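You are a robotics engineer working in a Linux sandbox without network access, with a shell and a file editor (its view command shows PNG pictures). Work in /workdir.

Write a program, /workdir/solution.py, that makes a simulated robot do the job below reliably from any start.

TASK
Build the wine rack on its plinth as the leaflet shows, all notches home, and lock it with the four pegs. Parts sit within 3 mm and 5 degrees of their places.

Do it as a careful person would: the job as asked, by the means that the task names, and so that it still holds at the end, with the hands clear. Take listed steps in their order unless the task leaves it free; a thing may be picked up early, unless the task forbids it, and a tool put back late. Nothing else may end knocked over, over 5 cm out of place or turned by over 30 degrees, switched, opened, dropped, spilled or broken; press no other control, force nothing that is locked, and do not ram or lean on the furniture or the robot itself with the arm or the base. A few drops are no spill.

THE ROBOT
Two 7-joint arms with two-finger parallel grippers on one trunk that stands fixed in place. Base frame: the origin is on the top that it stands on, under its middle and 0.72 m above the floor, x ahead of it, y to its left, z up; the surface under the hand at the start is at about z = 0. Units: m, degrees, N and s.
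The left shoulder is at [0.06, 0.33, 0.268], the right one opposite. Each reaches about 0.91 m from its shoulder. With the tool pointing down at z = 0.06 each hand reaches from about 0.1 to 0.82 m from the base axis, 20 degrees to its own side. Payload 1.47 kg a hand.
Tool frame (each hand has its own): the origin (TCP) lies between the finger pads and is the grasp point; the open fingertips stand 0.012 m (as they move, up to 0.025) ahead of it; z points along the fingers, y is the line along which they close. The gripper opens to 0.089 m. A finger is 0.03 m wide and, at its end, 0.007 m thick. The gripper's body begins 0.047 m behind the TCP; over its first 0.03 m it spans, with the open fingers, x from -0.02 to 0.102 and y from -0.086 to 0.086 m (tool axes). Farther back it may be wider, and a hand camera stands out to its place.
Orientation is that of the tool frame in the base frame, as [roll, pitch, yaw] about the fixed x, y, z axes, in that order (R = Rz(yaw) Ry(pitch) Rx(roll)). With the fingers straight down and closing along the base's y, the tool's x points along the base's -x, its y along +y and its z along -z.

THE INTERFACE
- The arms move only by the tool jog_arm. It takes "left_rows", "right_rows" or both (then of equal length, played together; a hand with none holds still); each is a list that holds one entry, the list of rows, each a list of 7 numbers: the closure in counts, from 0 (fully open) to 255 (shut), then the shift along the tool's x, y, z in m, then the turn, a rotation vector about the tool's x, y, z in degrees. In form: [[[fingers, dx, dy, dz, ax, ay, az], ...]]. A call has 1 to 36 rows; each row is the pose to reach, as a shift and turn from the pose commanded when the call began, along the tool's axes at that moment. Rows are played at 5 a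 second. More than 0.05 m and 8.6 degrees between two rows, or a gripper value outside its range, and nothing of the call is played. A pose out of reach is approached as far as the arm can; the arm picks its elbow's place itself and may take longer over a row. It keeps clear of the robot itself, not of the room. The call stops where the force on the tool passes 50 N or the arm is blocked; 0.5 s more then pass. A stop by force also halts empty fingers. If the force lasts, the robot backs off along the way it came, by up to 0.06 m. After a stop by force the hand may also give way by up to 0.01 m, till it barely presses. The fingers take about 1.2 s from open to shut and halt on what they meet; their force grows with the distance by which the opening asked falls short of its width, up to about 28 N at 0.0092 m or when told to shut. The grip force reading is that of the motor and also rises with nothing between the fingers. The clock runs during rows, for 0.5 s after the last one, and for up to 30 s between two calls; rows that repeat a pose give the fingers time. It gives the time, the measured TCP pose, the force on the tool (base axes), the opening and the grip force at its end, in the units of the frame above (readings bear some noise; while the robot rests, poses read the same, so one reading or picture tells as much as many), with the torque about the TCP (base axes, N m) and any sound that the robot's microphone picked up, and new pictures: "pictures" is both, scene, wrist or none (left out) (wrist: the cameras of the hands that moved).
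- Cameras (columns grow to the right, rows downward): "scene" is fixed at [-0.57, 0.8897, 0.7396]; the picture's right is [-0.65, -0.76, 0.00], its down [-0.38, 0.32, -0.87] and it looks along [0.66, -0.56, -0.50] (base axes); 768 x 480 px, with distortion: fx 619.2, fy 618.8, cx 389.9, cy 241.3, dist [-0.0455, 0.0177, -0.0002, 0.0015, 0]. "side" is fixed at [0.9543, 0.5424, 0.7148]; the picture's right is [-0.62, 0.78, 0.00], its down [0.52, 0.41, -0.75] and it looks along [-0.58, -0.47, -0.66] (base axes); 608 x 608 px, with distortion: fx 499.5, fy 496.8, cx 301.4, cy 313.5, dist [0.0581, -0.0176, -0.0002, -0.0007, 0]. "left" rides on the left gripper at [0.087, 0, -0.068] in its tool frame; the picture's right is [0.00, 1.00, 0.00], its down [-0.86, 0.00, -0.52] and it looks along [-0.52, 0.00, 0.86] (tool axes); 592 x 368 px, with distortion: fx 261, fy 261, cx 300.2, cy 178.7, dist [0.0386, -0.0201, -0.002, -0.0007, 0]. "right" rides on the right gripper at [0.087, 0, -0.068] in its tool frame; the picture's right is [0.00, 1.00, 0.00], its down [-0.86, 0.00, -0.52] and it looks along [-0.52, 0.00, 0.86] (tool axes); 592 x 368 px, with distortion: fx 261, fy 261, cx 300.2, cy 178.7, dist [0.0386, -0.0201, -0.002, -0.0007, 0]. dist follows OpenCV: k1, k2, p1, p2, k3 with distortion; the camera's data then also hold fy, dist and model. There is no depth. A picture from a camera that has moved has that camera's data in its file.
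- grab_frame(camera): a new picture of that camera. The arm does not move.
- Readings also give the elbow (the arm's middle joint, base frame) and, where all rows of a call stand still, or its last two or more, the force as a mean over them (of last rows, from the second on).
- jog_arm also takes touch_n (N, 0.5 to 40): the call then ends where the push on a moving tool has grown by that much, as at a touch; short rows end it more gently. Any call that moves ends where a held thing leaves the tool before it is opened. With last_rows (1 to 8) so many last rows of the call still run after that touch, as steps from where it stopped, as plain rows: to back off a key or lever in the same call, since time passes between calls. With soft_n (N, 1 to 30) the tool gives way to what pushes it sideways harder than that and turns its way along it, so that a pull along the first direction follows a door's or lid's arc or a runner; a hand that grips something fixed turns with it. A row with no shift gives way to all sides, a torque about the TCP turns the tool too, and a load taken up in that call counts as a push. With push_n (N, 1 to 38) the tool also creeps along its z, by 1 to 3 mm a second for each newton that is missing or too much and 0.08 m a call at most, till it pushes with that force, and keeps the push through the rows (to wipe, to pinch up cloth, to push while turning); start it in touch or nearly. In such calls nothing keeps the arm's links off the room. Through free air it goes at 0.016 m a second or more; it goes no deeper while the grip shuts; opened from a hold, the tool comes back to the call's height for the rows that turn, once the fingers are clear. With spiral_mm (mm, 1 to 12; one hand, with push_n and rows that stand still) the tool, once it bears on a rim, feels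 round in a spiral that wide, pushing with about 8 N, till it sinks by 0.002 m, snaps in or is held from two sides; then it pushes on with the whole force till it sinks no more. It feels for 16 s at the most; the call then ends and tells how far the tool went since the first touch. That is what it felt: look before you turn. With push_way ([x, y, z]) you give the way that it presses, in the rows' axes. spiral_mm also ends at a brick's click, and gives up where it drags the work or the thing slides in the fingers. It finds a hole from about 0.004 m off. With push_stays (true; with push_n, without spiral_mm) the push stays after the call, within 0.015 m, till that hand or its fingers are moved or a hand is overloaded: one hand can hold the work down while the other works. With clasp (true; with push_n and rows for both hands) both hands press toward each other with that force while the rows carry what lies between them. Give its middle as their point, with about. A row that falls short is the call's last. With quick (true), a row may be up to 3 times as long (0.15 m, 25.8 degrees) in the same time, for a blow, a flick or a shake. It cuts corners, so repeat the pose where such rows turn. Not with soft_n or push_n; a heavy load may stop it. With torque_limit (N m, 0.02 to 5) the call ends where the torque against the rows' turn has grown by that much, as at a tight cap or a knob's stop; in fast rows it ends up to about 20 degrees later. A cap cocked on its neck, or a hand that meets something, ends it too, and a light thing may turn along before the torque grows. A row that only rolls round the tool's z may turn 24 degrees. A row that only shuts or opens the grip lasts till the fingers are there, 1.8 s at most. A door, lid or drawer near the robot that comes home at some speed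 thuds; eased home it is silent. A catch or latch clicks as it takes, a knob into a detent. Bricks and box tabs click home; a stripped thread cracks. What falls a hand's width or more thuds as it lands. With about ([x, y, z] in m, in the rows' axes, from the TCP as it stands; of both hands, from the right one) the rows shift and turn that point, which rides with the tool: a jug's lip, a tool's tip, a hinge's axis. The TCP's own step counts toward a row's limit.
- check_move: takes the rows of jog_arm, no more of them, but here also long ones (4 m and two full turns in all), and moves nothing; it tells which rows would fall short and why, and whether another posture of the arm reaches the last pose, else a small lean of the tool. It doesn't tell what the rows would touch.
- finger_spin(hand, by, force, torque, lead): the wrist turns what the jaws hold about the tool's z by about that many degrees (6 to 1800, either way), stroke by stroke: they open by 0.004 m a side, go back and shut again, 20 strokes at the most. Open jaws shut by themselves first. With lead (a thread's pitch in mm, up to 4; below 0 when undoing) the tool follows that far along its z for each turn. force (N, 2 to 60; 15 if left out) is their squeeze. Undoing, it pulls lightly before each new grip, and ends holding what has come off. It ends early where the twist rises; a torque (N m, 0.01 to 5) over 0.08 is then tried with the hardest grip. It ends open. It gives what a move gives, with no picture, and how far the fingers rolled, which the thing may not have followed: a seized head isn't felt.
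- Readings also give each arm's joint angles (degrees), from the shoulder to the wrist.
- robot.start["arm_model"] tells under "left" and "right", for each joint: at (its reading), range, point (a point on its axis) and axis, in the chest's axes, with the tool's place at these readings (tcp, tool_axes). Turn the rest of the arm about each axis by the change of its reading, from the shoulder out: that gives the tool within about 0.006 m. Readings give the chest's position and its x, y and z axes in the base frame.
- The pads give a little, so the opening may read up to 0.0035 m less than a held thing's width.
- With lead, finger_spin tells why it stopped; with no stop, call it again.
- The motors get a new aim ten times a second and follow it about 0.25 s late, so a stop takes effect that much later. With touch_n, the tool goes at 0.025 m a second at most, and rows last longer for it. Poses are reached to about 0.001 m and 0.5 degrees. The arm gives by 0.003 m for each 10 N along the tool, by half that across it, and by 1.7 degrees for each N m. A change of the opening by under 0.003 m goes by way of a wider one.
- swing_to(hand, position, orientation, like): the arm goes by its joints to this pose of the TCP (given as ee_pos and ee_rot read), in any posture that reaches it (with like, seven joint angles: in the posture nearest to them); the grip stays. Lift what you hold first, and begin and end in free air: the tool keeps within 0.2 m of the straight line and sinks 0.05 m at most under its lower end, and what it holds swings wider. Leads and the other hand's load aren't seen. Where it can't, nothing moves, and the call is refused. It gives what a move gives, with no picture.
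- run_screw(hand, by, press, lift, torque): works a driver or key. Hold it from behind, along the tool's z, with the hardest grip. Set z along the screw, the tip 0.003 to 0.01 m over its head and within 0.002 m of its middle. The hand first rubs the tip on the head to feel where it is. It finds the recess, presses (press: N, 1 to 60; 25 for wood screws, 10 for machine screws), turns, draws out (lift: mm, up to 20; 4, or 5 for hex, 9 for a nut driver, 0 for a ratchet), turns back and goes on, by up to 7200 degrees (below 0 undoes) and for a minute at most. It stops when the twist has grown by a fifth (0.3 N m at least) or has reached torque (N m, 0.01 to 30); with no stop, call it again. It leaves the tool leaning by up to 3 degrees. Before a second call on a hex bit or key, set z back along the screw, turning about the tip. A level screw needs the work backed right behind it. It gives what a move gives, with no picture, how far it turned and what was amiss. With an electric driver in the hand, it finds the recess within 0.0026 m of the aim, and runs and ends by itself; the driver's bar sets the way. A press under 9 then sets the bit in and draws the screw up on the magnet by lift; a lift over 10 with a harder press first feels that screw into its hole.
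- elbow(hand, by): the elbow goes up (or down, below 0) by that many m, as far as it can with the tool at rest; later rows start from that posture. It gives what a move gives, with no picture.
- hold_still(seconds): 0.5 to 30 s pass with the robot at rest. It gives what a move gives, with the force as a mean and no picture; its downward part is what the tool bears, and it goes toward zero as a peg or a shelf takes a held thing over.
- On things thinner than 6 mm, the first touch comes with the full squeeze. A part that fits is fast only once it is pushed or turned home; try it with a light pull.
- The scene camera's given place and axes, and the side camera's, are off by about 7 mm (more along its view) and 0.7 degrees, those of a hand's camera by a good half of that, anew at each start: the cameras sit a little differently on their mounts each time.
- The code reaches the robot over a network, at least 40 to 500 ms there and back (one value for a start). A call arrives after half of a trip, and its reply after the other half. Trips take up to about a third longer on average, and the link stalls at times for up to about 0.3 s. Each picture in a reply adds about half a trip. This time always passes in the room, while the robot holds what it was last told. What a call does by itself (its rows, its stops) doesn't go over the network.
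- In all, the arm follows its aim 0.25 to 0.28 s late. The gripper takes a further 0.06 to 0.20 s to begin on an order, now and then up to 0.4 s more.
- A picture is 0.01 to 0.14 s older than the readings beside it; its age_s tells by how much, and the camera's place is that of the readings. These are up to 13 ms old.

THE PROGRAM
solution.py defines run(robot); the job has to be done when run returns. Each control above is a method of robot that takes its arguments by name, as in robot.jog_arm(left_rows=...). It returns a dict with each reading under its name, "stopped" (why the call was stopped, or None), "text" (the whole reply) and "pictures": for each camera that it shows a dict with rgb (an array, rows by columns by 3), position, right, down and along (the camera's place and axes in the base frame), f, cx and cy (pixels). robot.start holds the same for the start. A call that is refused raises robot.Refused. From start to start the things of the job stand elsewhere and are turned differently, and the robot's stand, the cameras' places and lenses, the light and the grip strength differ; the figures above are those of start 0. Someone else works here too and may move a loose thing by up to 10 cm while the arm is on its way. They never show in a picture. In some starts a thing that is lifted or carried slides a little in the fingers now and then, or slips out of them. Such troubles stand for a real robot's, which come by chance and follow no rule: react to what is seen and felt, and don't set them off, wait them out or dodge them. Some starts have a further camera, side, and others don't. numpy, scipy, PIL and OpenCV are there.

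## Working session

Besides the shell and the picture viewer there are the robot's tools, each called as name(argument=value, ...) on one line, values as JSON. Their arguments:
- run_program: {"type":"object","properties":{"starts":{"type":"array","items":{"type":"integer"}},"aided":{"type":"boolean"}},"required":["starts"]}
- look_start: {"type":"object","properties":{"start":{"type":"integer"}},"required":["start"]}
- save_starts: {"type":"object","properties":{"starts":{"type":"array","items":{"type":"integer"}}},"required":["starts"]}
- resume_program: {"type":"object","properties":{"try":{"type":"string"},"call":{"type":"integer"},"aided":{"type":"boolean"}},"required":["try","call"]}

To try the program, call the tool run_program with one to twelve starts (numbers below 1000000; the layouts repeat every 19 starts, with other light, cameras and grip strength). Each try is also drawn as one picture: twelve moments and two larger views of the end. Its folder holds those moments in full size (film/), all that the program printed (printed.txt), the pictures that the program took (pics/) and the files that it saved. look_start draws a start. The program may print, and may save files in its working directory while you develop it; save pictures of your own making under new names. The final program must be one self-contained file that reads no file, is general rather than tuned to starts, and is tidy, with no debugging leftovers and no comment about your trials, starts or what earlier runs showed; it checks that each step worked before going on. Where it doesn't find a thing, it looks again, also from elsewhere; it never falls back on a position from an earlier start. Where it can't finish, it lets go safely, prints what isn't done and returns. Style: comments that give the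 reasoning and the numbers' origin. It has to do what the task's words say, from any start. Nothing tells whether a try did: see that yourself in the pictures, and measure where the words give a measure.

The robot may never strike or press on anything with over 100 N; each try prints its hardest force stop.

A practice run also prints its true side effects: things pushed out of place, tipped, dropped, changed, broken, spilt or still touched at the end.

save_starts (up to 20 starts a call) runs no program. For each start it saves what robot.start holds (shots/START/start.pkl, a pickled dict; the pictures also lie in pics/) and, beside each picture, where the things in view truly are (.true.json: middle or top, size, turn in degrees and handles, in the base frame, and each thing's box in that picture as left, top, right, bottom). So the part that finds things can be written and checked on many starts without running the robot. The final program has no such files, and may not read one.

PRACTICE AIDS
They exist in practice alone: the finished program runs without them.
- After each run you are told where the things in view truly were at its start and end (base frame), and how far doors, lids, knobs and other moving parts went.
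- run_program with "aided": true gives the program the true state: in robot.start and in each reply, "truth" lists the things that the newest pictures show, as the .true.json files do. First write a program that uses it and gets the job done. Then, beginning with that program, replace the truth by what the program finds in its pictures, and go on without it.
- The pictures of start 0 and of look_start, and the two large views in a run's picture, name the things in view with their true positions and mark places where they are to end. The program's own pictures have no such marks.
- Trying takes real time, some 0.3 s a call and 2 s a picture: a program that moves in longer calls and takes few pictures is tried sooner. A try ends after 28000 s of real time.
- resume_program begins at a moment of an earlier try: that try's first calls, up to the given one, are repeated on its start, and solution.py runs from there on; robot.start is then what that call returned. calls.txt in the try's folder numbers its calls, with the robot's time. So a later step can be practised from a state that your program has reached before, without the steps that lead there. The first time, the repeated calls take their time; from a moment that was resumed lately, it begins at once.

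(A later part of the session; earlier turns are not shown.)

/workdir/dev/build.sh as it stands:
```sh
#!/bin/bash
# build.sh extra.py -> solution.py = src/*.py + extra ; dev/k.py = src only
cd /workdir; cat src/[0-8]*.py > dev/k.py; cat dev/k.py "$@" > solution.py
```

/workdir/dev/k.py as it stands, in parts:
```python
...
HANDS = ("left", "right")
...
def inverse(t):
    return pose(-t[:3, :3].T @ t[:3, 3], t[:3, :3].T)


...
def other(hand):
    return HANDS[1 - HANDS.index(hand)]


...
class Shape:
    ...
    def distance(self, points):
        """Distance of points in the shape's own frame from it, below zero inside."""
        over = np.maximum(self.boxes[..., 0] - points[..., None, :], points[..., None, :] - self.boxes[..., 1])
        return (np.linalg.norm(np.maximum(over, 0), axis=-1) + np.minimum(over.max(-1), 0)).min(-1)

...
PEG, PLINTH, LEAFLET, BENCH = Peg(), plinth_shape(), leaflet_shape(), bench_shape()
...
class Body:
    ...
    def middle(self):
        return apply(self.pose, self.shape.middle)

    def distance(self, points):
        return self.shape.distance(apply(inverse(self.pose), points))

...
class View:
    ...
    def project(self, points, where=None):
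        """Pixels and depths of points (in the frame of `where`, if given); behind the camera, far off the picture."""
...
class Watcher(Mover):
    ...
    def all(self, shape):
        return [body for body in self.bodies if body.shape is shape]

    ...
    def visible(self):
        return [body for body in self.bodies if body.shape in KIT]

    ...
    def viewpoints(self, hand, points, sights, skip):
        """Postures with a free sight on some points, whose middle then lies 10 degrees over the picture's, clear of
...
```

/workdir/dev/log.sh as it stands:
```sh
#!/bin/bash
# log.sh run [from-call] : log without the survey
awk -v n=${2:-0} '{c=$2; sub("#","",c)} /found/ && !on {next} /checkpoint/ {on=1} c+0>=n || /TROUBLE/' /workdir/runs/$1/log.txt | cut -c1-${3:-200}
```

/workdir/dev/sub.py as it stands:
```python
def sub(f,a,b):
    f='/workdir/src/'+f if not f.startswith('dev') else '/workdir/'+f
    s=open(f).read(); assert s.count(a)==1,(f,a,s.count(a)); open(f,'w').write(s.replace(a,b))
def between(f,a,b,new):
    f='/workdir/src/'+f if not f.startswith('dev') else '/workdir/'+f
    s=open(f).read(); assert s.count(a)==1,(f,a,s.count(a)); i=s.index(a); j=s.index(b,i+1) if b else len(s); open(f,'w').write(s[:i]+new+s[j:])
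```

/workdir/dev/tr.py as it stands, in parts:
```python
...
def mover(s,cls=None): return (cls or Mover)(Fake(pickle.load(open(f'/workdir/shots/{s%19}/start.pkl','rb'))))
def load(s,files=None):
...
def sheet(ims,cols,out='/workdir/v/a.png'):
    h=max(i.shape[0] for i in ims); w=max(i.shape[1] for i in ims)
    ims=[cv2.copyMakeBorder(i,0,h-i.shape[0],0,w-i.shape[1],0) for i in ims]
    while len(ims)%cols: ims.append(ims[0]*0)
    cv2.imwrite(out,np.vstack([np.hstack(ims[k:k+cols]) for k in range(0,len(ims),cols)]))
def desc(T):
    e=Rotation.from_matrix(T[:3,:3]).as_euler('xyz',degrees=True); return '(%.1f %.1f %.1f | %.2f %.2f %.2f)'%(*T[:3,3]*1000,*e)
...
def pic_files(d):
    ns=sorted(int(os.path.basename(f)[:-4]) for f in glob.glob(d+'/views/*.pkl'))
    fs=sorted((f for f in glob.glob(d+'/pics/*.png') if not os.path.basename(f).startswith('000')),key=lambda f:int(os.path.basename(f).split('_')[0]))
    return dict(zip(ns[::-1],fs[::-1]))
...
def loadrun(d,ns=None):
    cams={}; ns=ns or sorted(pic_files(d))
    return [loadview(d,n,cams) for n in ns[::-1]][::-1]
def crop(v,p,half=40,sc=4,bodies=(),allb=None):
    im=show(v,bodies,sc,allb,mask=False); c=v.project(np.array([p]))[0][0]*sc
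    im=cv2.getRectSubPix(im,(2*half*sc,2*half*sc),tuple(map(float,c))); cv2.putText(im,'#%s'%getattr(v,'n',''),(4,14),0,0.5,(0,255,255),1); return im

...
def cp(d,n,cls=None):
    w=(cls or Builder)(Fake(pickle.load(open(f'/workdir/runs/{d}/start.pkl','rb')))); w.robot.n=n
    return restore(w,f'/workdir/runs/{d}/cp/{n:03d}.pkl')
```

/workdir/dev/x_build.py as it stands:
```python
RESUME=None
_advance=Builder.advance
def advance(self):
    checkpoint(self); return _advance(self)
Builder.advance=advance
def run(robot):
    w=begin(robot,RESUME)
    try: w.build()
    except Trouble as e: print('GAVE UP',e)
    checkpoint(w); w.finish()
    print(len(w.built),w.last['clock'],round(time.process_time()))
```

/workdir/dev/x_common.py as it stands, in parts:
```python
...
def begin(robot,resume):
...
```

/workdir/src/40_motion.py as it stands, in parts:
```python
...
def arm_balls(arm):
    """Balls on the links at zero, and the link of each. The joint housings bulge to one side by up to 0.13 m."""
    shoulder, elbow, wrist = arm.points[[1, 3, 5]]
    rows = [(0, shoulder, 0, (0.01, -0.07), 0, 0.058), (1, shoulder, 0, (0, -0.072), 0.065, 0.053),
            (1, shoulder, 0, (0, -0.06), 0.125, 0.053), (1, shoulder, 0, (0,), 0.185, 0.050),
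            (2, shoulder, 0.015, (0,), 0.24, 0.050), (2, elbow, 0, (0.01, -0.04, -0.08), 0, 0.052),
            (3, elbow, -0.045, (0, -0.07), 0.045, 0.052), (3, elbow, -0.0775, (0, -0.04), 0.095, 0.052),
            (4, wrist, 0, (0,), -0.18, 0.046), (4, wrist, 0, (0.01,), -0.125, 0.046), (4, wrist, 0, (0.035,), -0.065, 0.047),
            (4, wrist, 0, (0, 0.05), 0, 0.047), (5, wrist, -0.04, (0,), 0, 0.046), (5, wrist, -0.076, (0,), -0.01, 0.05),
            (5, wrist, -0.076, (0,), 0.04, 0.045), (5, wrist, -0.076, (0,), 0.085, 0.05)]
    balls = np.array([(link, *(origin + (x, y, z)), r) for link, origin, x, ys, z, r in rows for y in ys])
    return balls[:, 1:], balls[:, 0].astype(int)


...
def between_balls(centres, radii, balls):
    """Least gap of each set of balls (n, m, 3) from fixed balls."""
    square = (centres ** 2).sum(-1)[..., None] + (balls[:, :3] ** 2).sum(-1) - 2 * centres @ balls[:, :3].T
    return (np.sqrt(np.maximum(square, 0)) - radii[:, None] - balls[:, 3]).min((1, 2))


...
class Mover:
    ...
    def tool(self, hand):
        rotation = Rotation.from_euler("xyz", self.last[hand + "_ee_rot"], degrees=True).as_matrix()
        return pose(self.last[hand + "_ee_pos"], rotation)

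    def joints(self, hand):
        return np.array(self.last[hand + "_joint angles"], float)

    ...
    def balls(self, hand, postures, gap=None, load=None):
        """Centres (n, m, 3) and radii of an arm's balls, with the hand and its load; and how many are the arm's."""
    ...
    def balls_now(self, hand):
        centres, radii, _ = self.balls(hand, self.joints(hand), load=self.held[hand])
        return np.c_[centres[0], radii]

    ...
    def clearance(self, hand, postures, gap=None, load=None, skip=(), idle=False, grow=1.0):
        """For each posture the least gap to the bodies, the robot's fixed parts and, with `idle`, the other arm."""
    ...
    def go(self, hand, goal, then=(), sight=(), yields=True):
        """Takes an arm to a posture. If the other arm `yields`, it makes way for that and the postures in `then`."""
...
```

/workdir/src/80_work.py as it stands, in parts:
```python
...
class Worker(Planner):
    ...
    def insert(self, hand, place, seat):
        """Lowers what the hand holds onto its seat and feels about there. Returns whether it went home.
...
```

View /workdir/v/a.png

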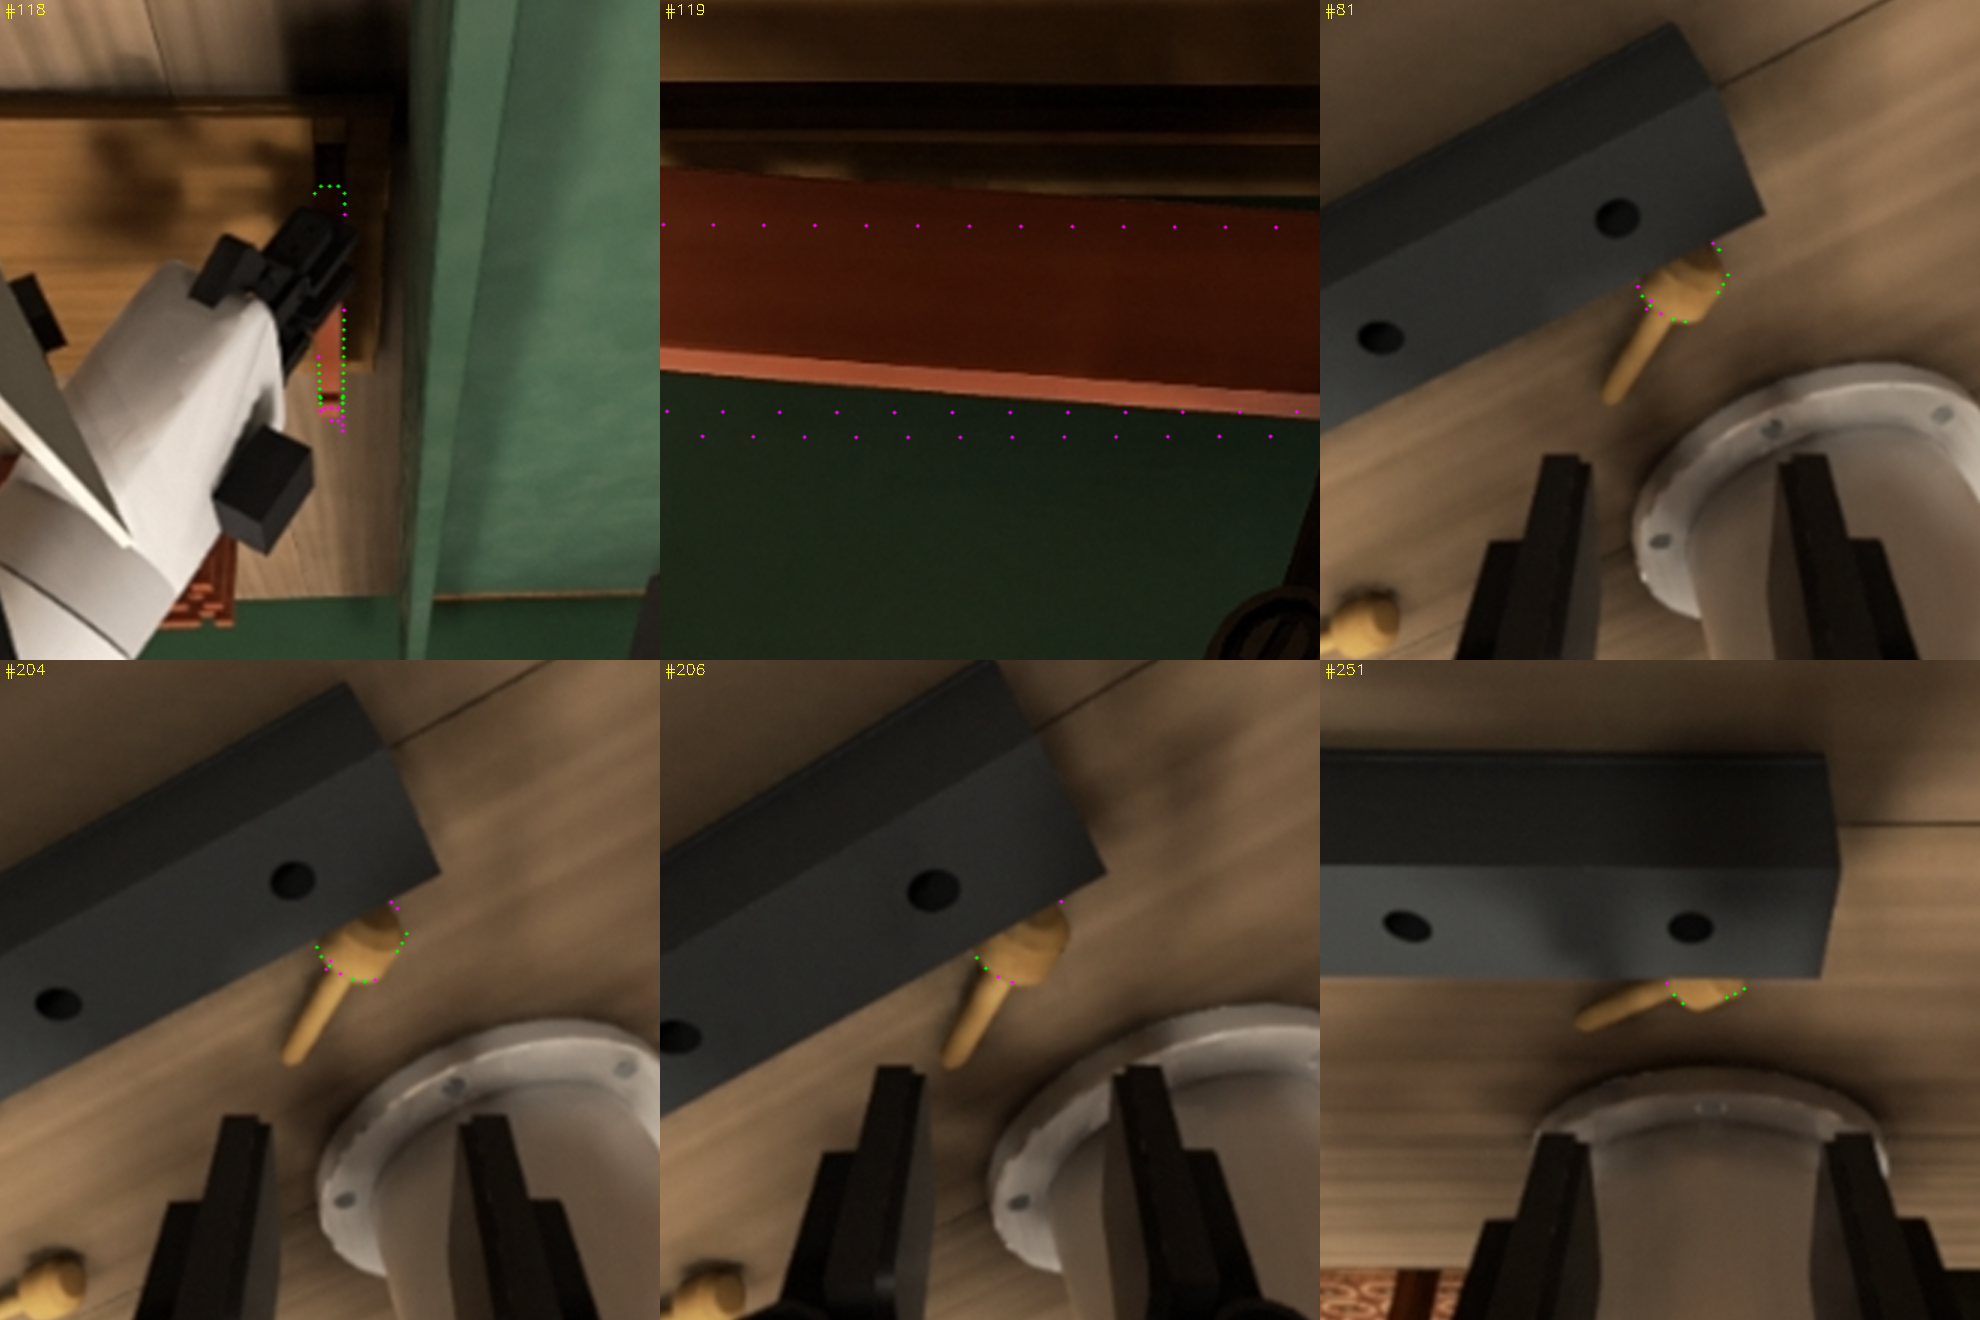

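```bash
cd /workdir && grep -n -B8 -A6 "blocked" runs/022_start34/log.txt | cut -c1-330 | head -40; echo; grep -n -B7 "TROUBLE the fingers" runs/022_start47/log.txt | cut -c1-330;  grep -n -B6 "TROUBLE the fingers" runs/022_start36/log.txt | cut -c1-330
```

```text
341- 866.9 #502   measure top bar 0.758 129 0.683 (-0.4 -0.3 -0.1 | -0.02 0.10 0.06)
342- 871.2 #505   creep (0.1 -0.2 26.7 | 0.16 0.09 0.05) [ 0.6  0.5 -0.3] [ 0.02 -0.04 -0.04]
343- 875.1 #506   sink (-0.2 0.1 -5.4 | 0.16 0.05 0.15) [ 0.2 -1.1  0.2] [ 0.01 -0.01  0.03] False
344- 883.0 #510   press (-0.4 0.8 -0.1 | 0.50 -0.30 0.02) 0.000 [ 0.3 -0.9  1.5]
345- 885.7 #512 == checkpoint 15 cpu 152
346- 885.7 #512 take right peg at (0.591, -0.035, 0.007) 2.077 (0.1 -18.5 8.3 | -180.00 -82.84 90.16) 0.027 (583.0 -25.1 8.3 | -82.84 -0.16 38.21)
347- 895.9 #517   measure peg 0.667 51 0.561 (-0.4 0.0 -0.3 | 0.00 0.32 -0.04)
348- 898.4 #519   measure peg 0.674 100 0.553 (0.0 0.2 -0.6 | 0.15 -0.28 0.03)
349: 902.7 #521   down stopped in row 5 (right hand): the arm was blocked (forearm on something outside); the commanded pose is now the measured one (0.9 13.4 -25.8 | -2.59 -0.46 -0.11) [-0.1  0.5  0.9]
350:       TROUBLE the fingers did not get to the peg at (0.591, -0.036, 0.006): stopped in row 5 (right hand): the arm was blocked (forearm on something outside); the commanded pose is now the measured one
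351- 902.7 #521 == checkpoint 15 cpu 155
352- 923.6 #534 found peg at (0.591, -0.035, 0.008) 0.760 0.702 99
353- 923.6 #534   review plinth at (0.510, -0.203, 0.010) 0.649 1779 0.616 (-0.5 -1.3 -0.2 | 0.46 0.02 -0.31)
354- 923.6 #534   review peg at (0.111, -0.018, 0.006) 0.000 0 0.500 (0.0 0.0 0.0 | 0.00 0.00 0.00)
355- 923.6 #534   review peg at (0.192, -0.291, 0.006) 0.652 27 0.634 (1.0 0.3 2.3 | -0.00 -0.47 0.06)
356- 923.6 #534   review peg at (0.591, -0.035, 0.008) 0.710 99 0.652 (-0.0 0.0 -0.0 | 0.00 -0.05 0.01)

378- 893.0 #550   sink (0.1 0.1 -5.2 | -0.15 0.24 -0.10) [-0.9 -0.7  0.1] [ 0.01  0.01 -0.03] False
379- 900.7 #554   press (-0.4 -0.7 -0.6 | -0.00 -0.10 -0.03) 0.000 [0.4 1.8 1.5]
380- 903.2 #556 == checkpoint 17 cpu 128
381- 903.2 #556 take left peg at (0.723, 0.055, 0.007) 10.707 (-2.9 -25.3 12.1 | 1.84 -80.47 -98.35) 0.027 (727.7 67.3 7.6 | -87.50 -0.46 -22.65)
382- 913.0 #560   measure peg 0.694 49 0.578 (0.4 0.1 -0.8 | 0.11 -0.29 0.01)
383- 914.4 #562   measure peg 0.593 98 0.523 (-0.5 0.2 0.1 | 0.28 -0.73 0.03)
384- 918.9 #564   down stopped in row 4 (left hand): the force on the tool changed by as much as was asked; the commanded pose now lies on the row's line, as far along as the tool got (0.5 -0.5 -7.6 | 0.09 0.15 0.39) [ 4.8  0.7 -1.1]
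385:       TROUBLE the fingers did not get to the peg at (0.723, 0.055, 0.007): stopped in row 4 (left hand): the force on the tool changed by as much as was asked; the commanded pose now lies on the row's line, as far along as the tool got
--
388- 950.5 #584   review plinth at (0.319, 0.162, 0.011) 0.544 445 0.467 (-1.9 -0.7 -0.2 | -0.98 0.31 -0.39)
389- 950.5 #584   review peg at (0.723, 0.056, 0.006) 0.656 206 0.637 (0.1 -0.0 -0.4 | -0.04 0.06 -0.00)
390- 950.5 #584 == checkpoint 17 cpu 137
391- 950.5 #584 take left peg at (0.723, 0.056, 0.006) 10.707 (-3.2 -25.2 12.1 | -1.82 80.46 80.99) 0.027 (727.8 67.9 6.5 | -87.52 0.22 -22.61)
392- 963.0 #588   measure peg 0.664 48 0.515 (0.2 -0.0 -0.4 | 0.09 -0.15 0.00)
393- 964.1 #590   measure peg 0.665 97 0.510 (-0.2 0.0 0.4 | 0.14 -0.11 -0.00)
394- 967.9 #592   down stopped in row 4 (left hand): the force on the tool changed by as much as was asked; the commanded pose now lies on the row's line, as far along as the tool got (0.5 0.0 -7.1 | -0.23 0.01 -0.26) [ 2.6 -0.3  0.4]
395:       TROUBLE the fingers did not get to the peg at (0.723, 0.056, 0.006): stopped in row 4 (left hand): the force on the tool changed by as much as was asked; the commanded pose now lies on the row's line, as far along as the tool got
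186- 446.1 #199   review rail at (0.224, 0.140, 0.027) 0.689 1202 0.641 (0.0 0.0 0.0 | -0.00 -0.00 -0.00)
187- 446.1 #199 == checkpoint 0 cpu 126
188- 446.1 #199 take left peg at (0.165, -0.314, 0.008) 22.997 (-3.3 -25.0 1.8 | 112.35 -63.58 143.55) 0.027 (173.8 -323.8 8.6 | -85.85 -0.60 -138.19)
189- 476.8 #204   measure peg 0.620 15 0.532 (-0.5 0.0 -0.3 | -0.04 2.70 -0.20)
190- 478.6 #206   measure peg 0.624 21 0.524 (-0.1 0.1 -0.1 | -0.05 2.52 -0.18)
191- 481.2 #207   down stopped in row 6 (left hand): the force on the tool changed by as much as was asked; the commanded pose now lies on the row's line, as far along as the tool got (0.1 -0.2 -31.2 | -0.30 0.29 -0.76) [-0.9 -0.4  1. ]
192:       TROUBLE the fingers did not get to the peg at (0.166, -0.313, 0.008): stopped in row 6 (left hand): the force on the tool changed by as much as was asked; the commanded pose now lies on the row's line, as far along as the tool got
```

```bash
cd /workdir && dev/log.sh 022_start35 0 200 | grep -v review | grep -n -E "take . . peg|take [a-z]* peg|set down|TROUBLE|found|  down .* \[.*\] \[" | head -50
```

```text
2: 120.2 #69 take left peg at (0.666, 0.056, 0.027) 2.101 (1.6 -8.8 26.8 | -175.31 40.86 -68.19) 0.034 (669.4 56.9 39.4 | -17.18 -2.16 -91.32)
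10: 153.6 #81 set down left peg (243.6 150.3 20.7 | -82.25 -14.52 -31.95)
11: 163.1 #85   down (0.5 0.8 -0.9 | -0.13 0.10 -0.01) [-0.3 -0.2 -0.7] [0.04 0.01 0.  ] None
13:       TROUBLE the peg at (0.237, 0.139, 0.007) is not where it was put
15: 194.8 #107 found peg at (0.192, 0.139, 0.007) 0.603 0.531 229
16: 194.8 #107 found peg at (0.193, 0.139, 0.011) 0.437 0.360 235
17: 194.8 #107 found peg at (0.192, 0.139, 0.007) 0.603 0.531 229
18: 194.8 #107 found peg at (0.193, 0.139, 0.011) 0.437 0.360 235
19: 244.6 #133 found peg at (0.192, 0.139, 0.007) 0.669 0.569 295
20: 244.6 #133 found peg at (0.193, 0.138, 0.011) 0.492 0.359 284
21: 244.6 #133 found peg at (0.192, 0.139, 0.007) 0.669 0.569 295
22: 244.6 #133 found peg at (0.193, 0.138, 0.011) 0.492 0.359 284
23: 292.4 #157 found peg at (0.192, 0.138, 0.008) 0.722 0.601 433
25: 292.4 #157 take left peg at (0.696, 0.278, 0.007) 24.945 (-6.7 -24.7 7.8 | -68.88 50.95 14.15) 0.027 (706.3 269.7 8.3 | -85.80 -0.73 -130.25)
33: 330.1 #170 set down left peg (243.6 150.3 10.9 | -82.49 2.39 60.31)
34: 342.9 #176   down (0.5 2.3 -1.0 | -0.18 -0.01 0.00) [ 0.1 -0.2  0.1] [0.03 0.02 0.01] None
37: 346.6 #179 take left peg at (0.849, 0.038, 0.007) 23.849 (-5.9 -25.7 10.2 | 146.50 48.25 -132.94) 0.027 (837.8 43.7 9.0 | -83.34 -0.18 63.97)
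45: 372.4 #191 set down left peg (283.6 190.2 10.9 | -82.50 1.33 -179.82)
46: 384.4 #196   down (0.9 1.8 0.1 | 0.02 -0.24 -0.09) [0.  0.  0.6] [ 0.03 -0.02  0.02] None
57: 415.8 #210 set down left runner (323.8 630.2 2.0 | 0.00 0.00 0.00)
58: 428.2 #215   down (0.9 -0.3 -1.8 | -0.10 -0.07 -0.40) [-0.2 -1.4  0.1] [ 0.   -0.01  0.01] None
355:1180.7 #606 take right peg at (0.287, 0.204, 0.007) 0.077 (-18.4 0.0 8.4 | 180.00 82.43 179.97) 0.034 (283.5 192.0 8.7 | 0.21 82.43 -104.35)
374:1235.9 #636 take right peg at (0.369, 0.165, 0.007) 0.077 (0.0 -18.5 7.6 | 180.00 -85.14 90.12) 0.034 (356.9 161.7 8.2 | -85.14 -0.12 105.05)
393:1286.7 #665 take left peg at (0.255, 0.142, 0.007) 0.792 (-21.7 0.0 3.6 | 0.00 85.46 -0.00) 0.034 (244.0 148.8 8.6 | 0.04 82.54 147.00)
412:       TROUBLE no way to bring a peg to its place
414:       TROUBLE no way to bring a peg to its place
416:       TROUBLE no way to bring a peg to its place
418:       TROUBLE no way to bring a peg to its place
420:       TROUBLE no way to bring a peg to its place
422:       TROUBLE no way to bring a peg to its place
424:       TROUBLE no way to bring a peg to its place
426:       TROUBLE no way to bring a peg to its place
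428:       TROUBLE no way to bring a peg to its place
430:       TROUBLE no way to bring a peg to its place
```

```bash
cd /workdir && dev/log.sh 022_start35 69 220 | sed -n 1,14p; python3 - <<'EOF'
import sys; sys.path.insert(0,'/workdir/dev')
from tr import *
np.set_printoptions(precision=1,suppress=True,linewidth=200)
print(sorted(pic_files('runs/022_start35'))[20:50])
w=cp('022_start35',157); p=[b for b in w.all(PEG) if abs(b.middle[0]-0.192)<0.01][0]; print(desc(p.pose),desc(w.bench.pose), desc(inverse(w.bench.pose)@p.pose))
ns=[n for n in sorted(pic_files('runs/022_start35')) if 80<=n<=157]
vs=loadrun('runs/022_start35',ns); 
ims=[crop(v,p.middle,70,3,[p],w.visible()) for v in vs if 0<v.project(p.middle[None])[0][0,0]<592 and 0<v.project(p.middle[None])[0][0,1]<368][:8]
sheet(ims,4)
for run,n,h in (('022_start34',521,'right'),('022_start47',564,'left'),('022_start47',592,'left'),('022_start36',207,'left')):
    w=cp(run,n); q=w.joints(h); c,r,on=w.balls(h,q); link=w.arm_balls[h][1]; res=[]
    for b in w.bodies:
        d=b.distance(c[0])-r; i=d.argmin(); res.append((d[i]*1000,str(b),i,link[i] if i<on else 'hand',c[0][i]*1000,r[i]))
    print(run,n,q,desc(w.tool(h)))
    for x in sorted(res,key=lambda x:x[0])[:3]: print('   ',*x)
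    print('   other arm',between_balls(c,r,w.balls_now(other(h))), 'fixed',between_balls(c[:,8:],r[8:],w.fixed[h]))
EOF
```

```text
 120.2 #69 == checkpoint 0 cpu 29
 120.2 #69 take left peg at (0.666, 0.056, 0.027) 2.101 (1.6 -8.8 26.8 | -175.31 40.86 -68.19) 0.034 (669.4 56.9 39.4 | -17.18 -2.16 -91.32)
 142.4 #74   measure peg 0.798 51 0.712 (-0.3 1.1 0.0 | 0.02 0.15 -0.42)
 143.8 #76   measure peg 0.803 100 0.721 (-0.3 0.6 -0.4 | -0.03 -0.02 0.08)
 147.8 #78   down None (-0.2 0.3 -0.6 | 0.02 0.11 0.23) [-0.6 -0.1 -1.1]
 149.5 #79   shut 0.017 28.100 (-0.1 0.3 -0.6 | 0.02 0.11 0.23) [ 0.8 -0.3 -0.7]
 150.8 #80   lift None 0.017 [-0.6 -0.9 -0.8] -0.011
 153.6 #81   lift None 0.017 [ 0.  -0.9  0.9] 0.019
 153.6 #81 == checkpoint 0 cpu 36
 153.6 #81 set down left peg (243.6 150.3 20.7 | -82.25 -14.52 -31.95)
 163.1 #85   down (0.5 0.8 -0.9 | -0.13 0.10 -0.01) [-0.3 -0.2 -0.7] [0.04 0.01 0.  ] None
 166.0 #88   measure peg 0.029 49 0.045 (0.1 -7.3 0.7 | 0.06 -0.00 -0.01)
       TROUBLE the peg at (0.237, 0.139, 0.007) is not where it was put
 166.0 #88 == checkpoint 0 cpu 37
[57, 62, 67, 69, 74, 76, 88, 95, 98, 102, 104, 107, 110, 113, 116, 119, 124, 127, 130, 133, 135, 140, 143, 146, 149, 151, 154, 157, 163, 165]
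(187.9 150.7 9.0 | -83.80 -0.91 20.62) (563.6 150.1 0.1 | 0.04 -0.06 89.97) (0.4 375.8 8.6 | -83.87 -0.93 -69.35)
022_start34 521 [ 29.9  38.3   1.3  93.3  -1.1  45.8 -96.7] (589.5 -12.5 53.1 | 177.40 0.30 128.30)
    10.018361306673569 leaflet at (0.615, 0.261, 0.133) 93 hand [609.5  20.8 116.4] 0.018
    26.682907643558327 bench at (0.335, -0.326, 0.900) 40 hand [569.5 -12.7  30.6] 0.0035
    31.84441409919542 rail at (0.512, -0.136, 0.259) 18 4 [515.2 -57.8 295.9] 0.047
   other arm [0.4] fixed [0.2]
022_start47 564 [ 25.3  57.6  -2.   62.8 -13.9  54.1 100.8] (726.7 77.4 40.5 | 173.00 -12.50 69.50)
    2.4224922920876484 peg block at (0.686, 0.150, 0.016) 44 hand [708.7  83.2  29.4] 0.0065
    12.5779786612033 bench at (0.564, 0.325, 0.900) 28 hand [711.6  76.5  16. ] 0.0035
    45.83317985484063 peg at (0.269, 0.313, 0.283) 6 1 [201.1 263.  367.2] 0.05
   other arm [0.2] fixed [0.2]
022_start47 592 [ 23.9  57.9   0.2  62.5 -15.6  54.2 -78.8] (727.5 77.7 39.1 | -173.00 12.10 -110.60)
    2.5161649526162275 peg block at (0.686, 0.150, 0.016) 82 hand [707.1  81.4  37. ] 0.0065
    10.528120282544359 bench at (0.564, 0.325, 0.900) 74 hand [711.8  76.2  13.9] 0.0035
    45.110152585479625 peg at (0.274, 0.313, 0.285) 6 1 [203.2 266.3 366.4] 0.05
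   other arm [0.4] fixed [0.2]
022_start36 207 [72.8 47.6  1.4 76.  19.8 57.3 32.9] (186.1 -318.1 63.2 | 166.60 11.60 -31.30)
    1.646829228258657 peg block at (0.214, -0.250, 0.016) 40 hand [ 198.  -311.6   36.7] 0.0035
    32.89995331244831 bench at (0.336, -0.410, 0.900) 40 hand [ 198.  -311.6   36.7] 0.0035
    93.33196271220162 plinth at (0.513, -0.281, 0.010) 24 hand [ 287.  -356.9  124. ] 0.024
   other arm [0.1] fixed [0.]
```

View /workdir/v/a.png

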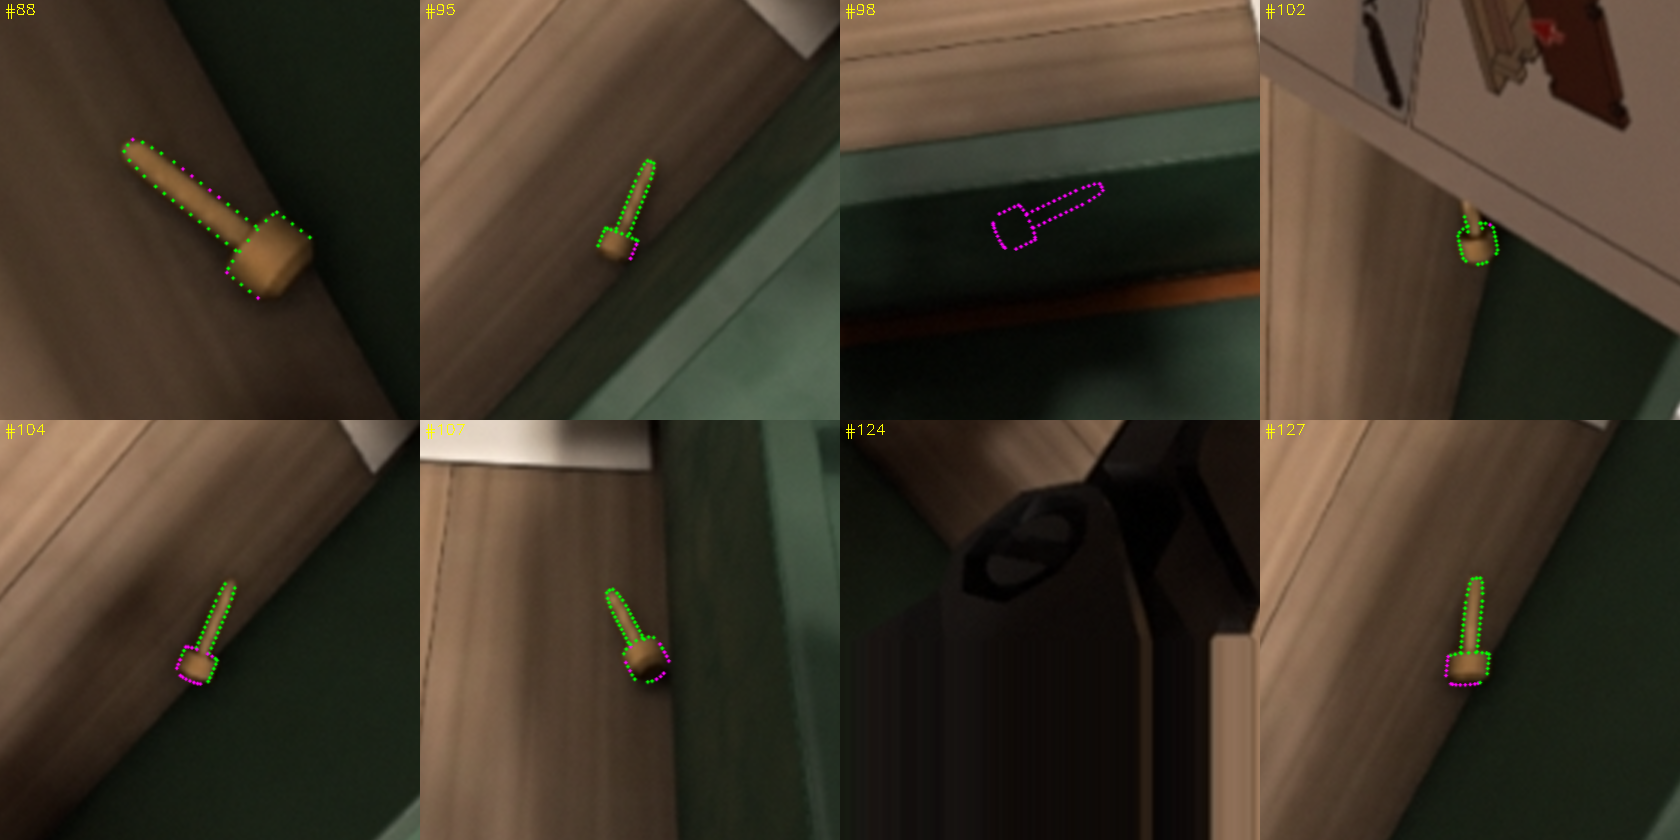

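```bash
cd /workdir && cat > dev/x_exp.py <<'EOF'
RESUME=('022_start34',521)
def run(robot):
    w=begin(robot,RESUME); out={}
    for c in ('scene','side'):
        try: out[c]=robot.grab_frame(camera=c)['pictures'][c]
        except robot.Refused as e: print(e)
    n=0
    for heading,tilt,d in ((150,60,0.4),(120,70,0.45),(200,65,0.4),(180,30,0.4)):
        pt=np.array([0.52,-0.08,0.29])
        for q,eye in w.viewpoints('left',pt[None],[(heading+180+a,tilt,r,d) for a in (0,15,-15,30,-30) for r in (0,90,-90,180)],w.bodies[1:]):
            if w.clearance('left',q,idle=True)[0]<0.04: continue
            try: w.go('left',q,yields=False)
            except Trouble: continue
            out['left%d'%n]=robot.grab_frame(camera='left')['pictures']['left']; n+=1; break
    pickle.dump((out,w.balls_now('right')),open('out.pkl','wb')); print(list(out))
EOF
dev/build.sh dev/x_common.py dev/x_exp.py
```

```text
(no output)
```

resume_program(try="022_start34", call=521)

```text
start 34: the program ran to its end; ended at 925 s after 27 calls; force stops 0; side effects: none; picture: runs/023_start34/film.png
truly, at the start (base frame, m): rack plinth middle [0.508, -0.204, 0.011], turned -1.0 degrees; notched runner middle [0.058, -0.193, 0.015], turned 166.0 degrees; notched runner middle [0.324, -0.631, 0.015], turned -9.0 degrees; scalloped rail middle [0.224, 0.24, 0.028], turned -90.0 degrees; scalloped rail middle [0.266, 0.24, 0.028], turned -90.0 degrees; side panel middle [0.469, -0.387, 0.059], turned 0.0 degrees; side panel middle [0.469, -0.439, 0.059], turned 0.0 degrees; scalloped rail middle [0.308, 0.24, 0.028], turned -90.0 degrees; scalloped rail middle [0.35, 0.24, 0.028], turned -90.0 degrees; side panel middle [0.469, -0.491, 0.059], turned 0.0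 degrees; side panel middle [0.469, -0.543, 0.059], turned 0.0 degrees; scalloped rail middle [0.392, 0.24, 0.028], turned -90.0 degrees; scalloped rail middle [0.475, 0.094, 0.022], turned -90.0 degrees; dark top bar middle [0.3, -0.465, 0.023], turned -90.0 degrees; dark top bar middle [0.281, -0.146, 0.017], turned -75.0 degrees; locking peg middle [0.132, -0.122, 0.007], turned -152.0 degrees
truly, at the end (base frame, m): rack plinth middle [0.508, -0.204, 0.011], turned -1.0 degrees; notched runner middle [0.657, -0.206, 0.028], turned -91.0 degrees; notched runner middle [0.361, -0.201, 0.028], turned 89.0 degrees; scalloped rail middle [0.511, -0.14, 0.26], turned 179.0 degrees; scalloped rail middle [0.511, -0.139, 0.152], turned 179.0 degrees; side panel middle [0.657, -0.207, 0.098], turned -91.0 degrees; side panel middle [0.361, -0.201, 0.206], turned 89.0 degrees; scalloped rail middle [0.508, -0.269, 0.152], turned 179.0 degrees; scalloped rail middle [0.508, -0.268, 0.044], turned 179.0 degrees; side panel middle [0.657, -0.207, 0.206], turned -91.0 degrees; side panel middle [0.361, -0.201, 0.098], turned -91.0 degrees; scalloped rail middle [0.51, -0.138, 0.044], turned 179.0 degrees; scalloped rail middle [0.507, -0.269, 0.26], turned -1.0 degrees; dark top bar middle [0.361, -0.201, 0.283], turned 88.0 degrees; dark top bar middle [0.657, -0.208, 0.278], turned 88.0 degrees; locking peg middle [0.307, -0.213, 0.007], turned -36.0 degrees
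['scene', 'side', 'left0', 'left1', 'left2', 'left3']
```

```bash
cd /workdir && python3 - <<'EOF'
import sys; sys.path.insert(0,'/workdir/dev')
from tr import *
out,B=pickle.load(open('runs/023_start34/out.pkl','rb')); ims=[]
for k_,p in out.items():
    R=np.array([p['right'],p['down'],p['along']]); l=(B[:,:3]-p['position'])@R.T
    px=cv2.projectPoints(l,np.zeros(3),np.zeros(3),np.array([[p['f'],0,p['cx']],[0,p.get('fy',p['f']),p['cy']],[0,0,1]]),np.array(p['dist'],float))[0][:,0]
    im=np.clip(255*(p['rgb'][...,::-1]/255.)**0.7,0,255).astype(np.uint8); sc=1.5 if 'left' in k_ else 1.15; im=cv2.resize(im,None,fx=sc,fy=sc)
    for i in range(12,24):
        if l[i,2]>0.05: cv2.circle(im,tuple((px[i]*sc).astype(int).tolist()),int(B[i,3]*p['f']/l[i,2]*sc),(0,255,0),1)
    ims.append(im[:552,:888])
sheet(ims,2)
EOF
```

```text
(no output)
```

View /workdir/v/a.png

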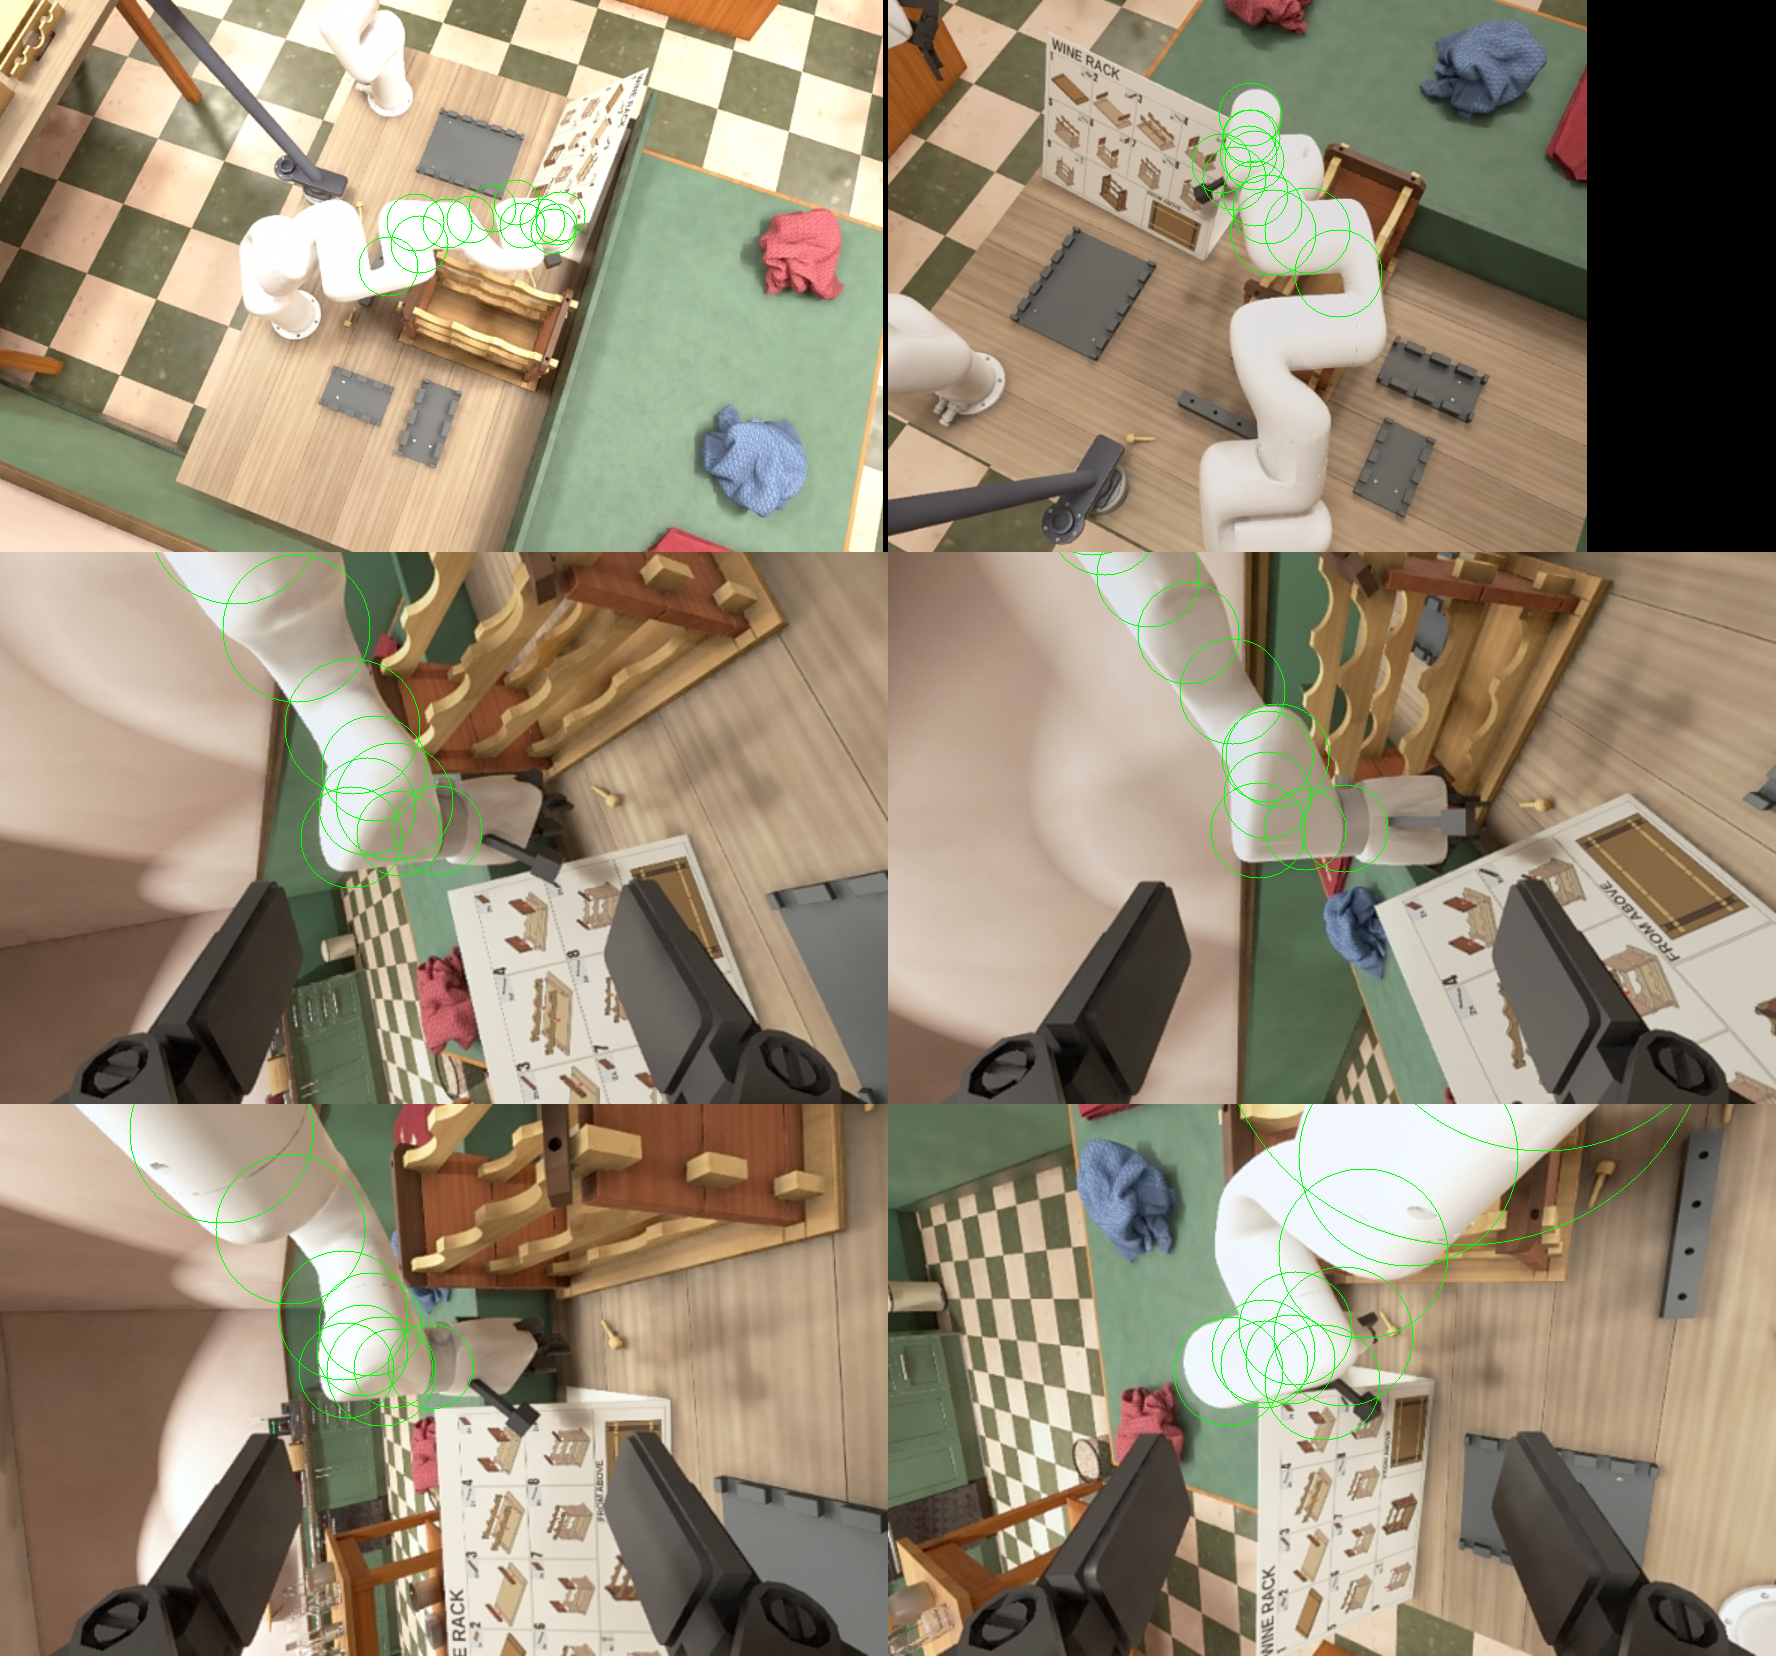

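```bash
cd /workdir && python3 - <<'EOF'
import sys; sys.path.insert(0,'dev')
from sub import *
sub('40_motion.py','(4, wrist, 0, (0.01,), -0.125, 0.046), (4, wrist, 0, (0.035,), -0.065, 0.047),','(4, wrist, 0, (-0.01,), -0.125, 0.046), (4, wrist, 0, (-0.045,), -0.065, 0.047),')
sub('40_motion.py','(4, wrist, 0, (0, 0.05), 0, 0.047)','(4, wrist, 0, (0, -0.055), 0, 0.047)')
EOF
dev/build.sh dev/x_common.py dev/x_build.py
cat > dev/armchk.py <<'EOF'
import sys; sys.path.insert(0,'/workdir/dev')
from tr import *
def proj(p,P):
    R=np.array([p['right'],p['down'],p['along']]); l=(P-p['position'])@R.T
    return cv2.projectPoints(l,np.zeros(3),np.zeros(3),np.array([[p['f'],0,p['cx']],[0,p.get('fy',p['f']),p['cy']],[0,0,1]]),np.array(p['dist'],float))[0][:,0],l[:,2]
def over(p,B,sc):
    im=cv2.resize(np.clip(255*(p['rgb'][...,::-1]/255.)**1.0,0,255).astype(np.uint8),None,fx=sc,fy=sc,interpolation=cv2.INTER_CUBIC); m=np.zeros(im.shape[:2],np.uint8)
    d=np.random.default_rng(0).normal(size=(300,3)); d/=np.linalg.norm(d,axis=1)[:,None]
    for b in B:
        px,z=proj(p,b[:3]+b[3]*d)
        if z.min()>0.03 and abs(px).max()<1500: cv2.fillConvexPoly(m,cv2.convexHull(((px+.5)*sc).astype(np.int32)),1)
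    cv2.drawContours(im,cv2.findContours(m,cv2.RETR_LIST,cv2.CHAIN_APPROX_NONE)[0],-1,(255,0,255),1); return im
if __name__=='__main__':
    ims=[]; out,_=pickle.load(open('runs/023_start34/out.pkl','rb')); w=cp('022_start34',521); B=w.balls_now('right')
    ims+=[over(out['scene'],B,2.6)[250:850,480:1380],over(out['side'],B,2.4)[100:1100,500:1100].transpose(1,0,2),over(out['left2'],B,1.5),over(out['left3'],B,1.5)]
    for s in (0,3):
        m=mover(s); B=np.vstack([m.balls_now(h) for h in HANDS]); ims.append(over(m.last['pictures']['side' if 'side' in m.last['pictures'] else 'scene'],B,1.6)[:600,:1000])
    sheet(ims,2)
EOF
python3 dev/armchk.py
```

```text
(no output)
```

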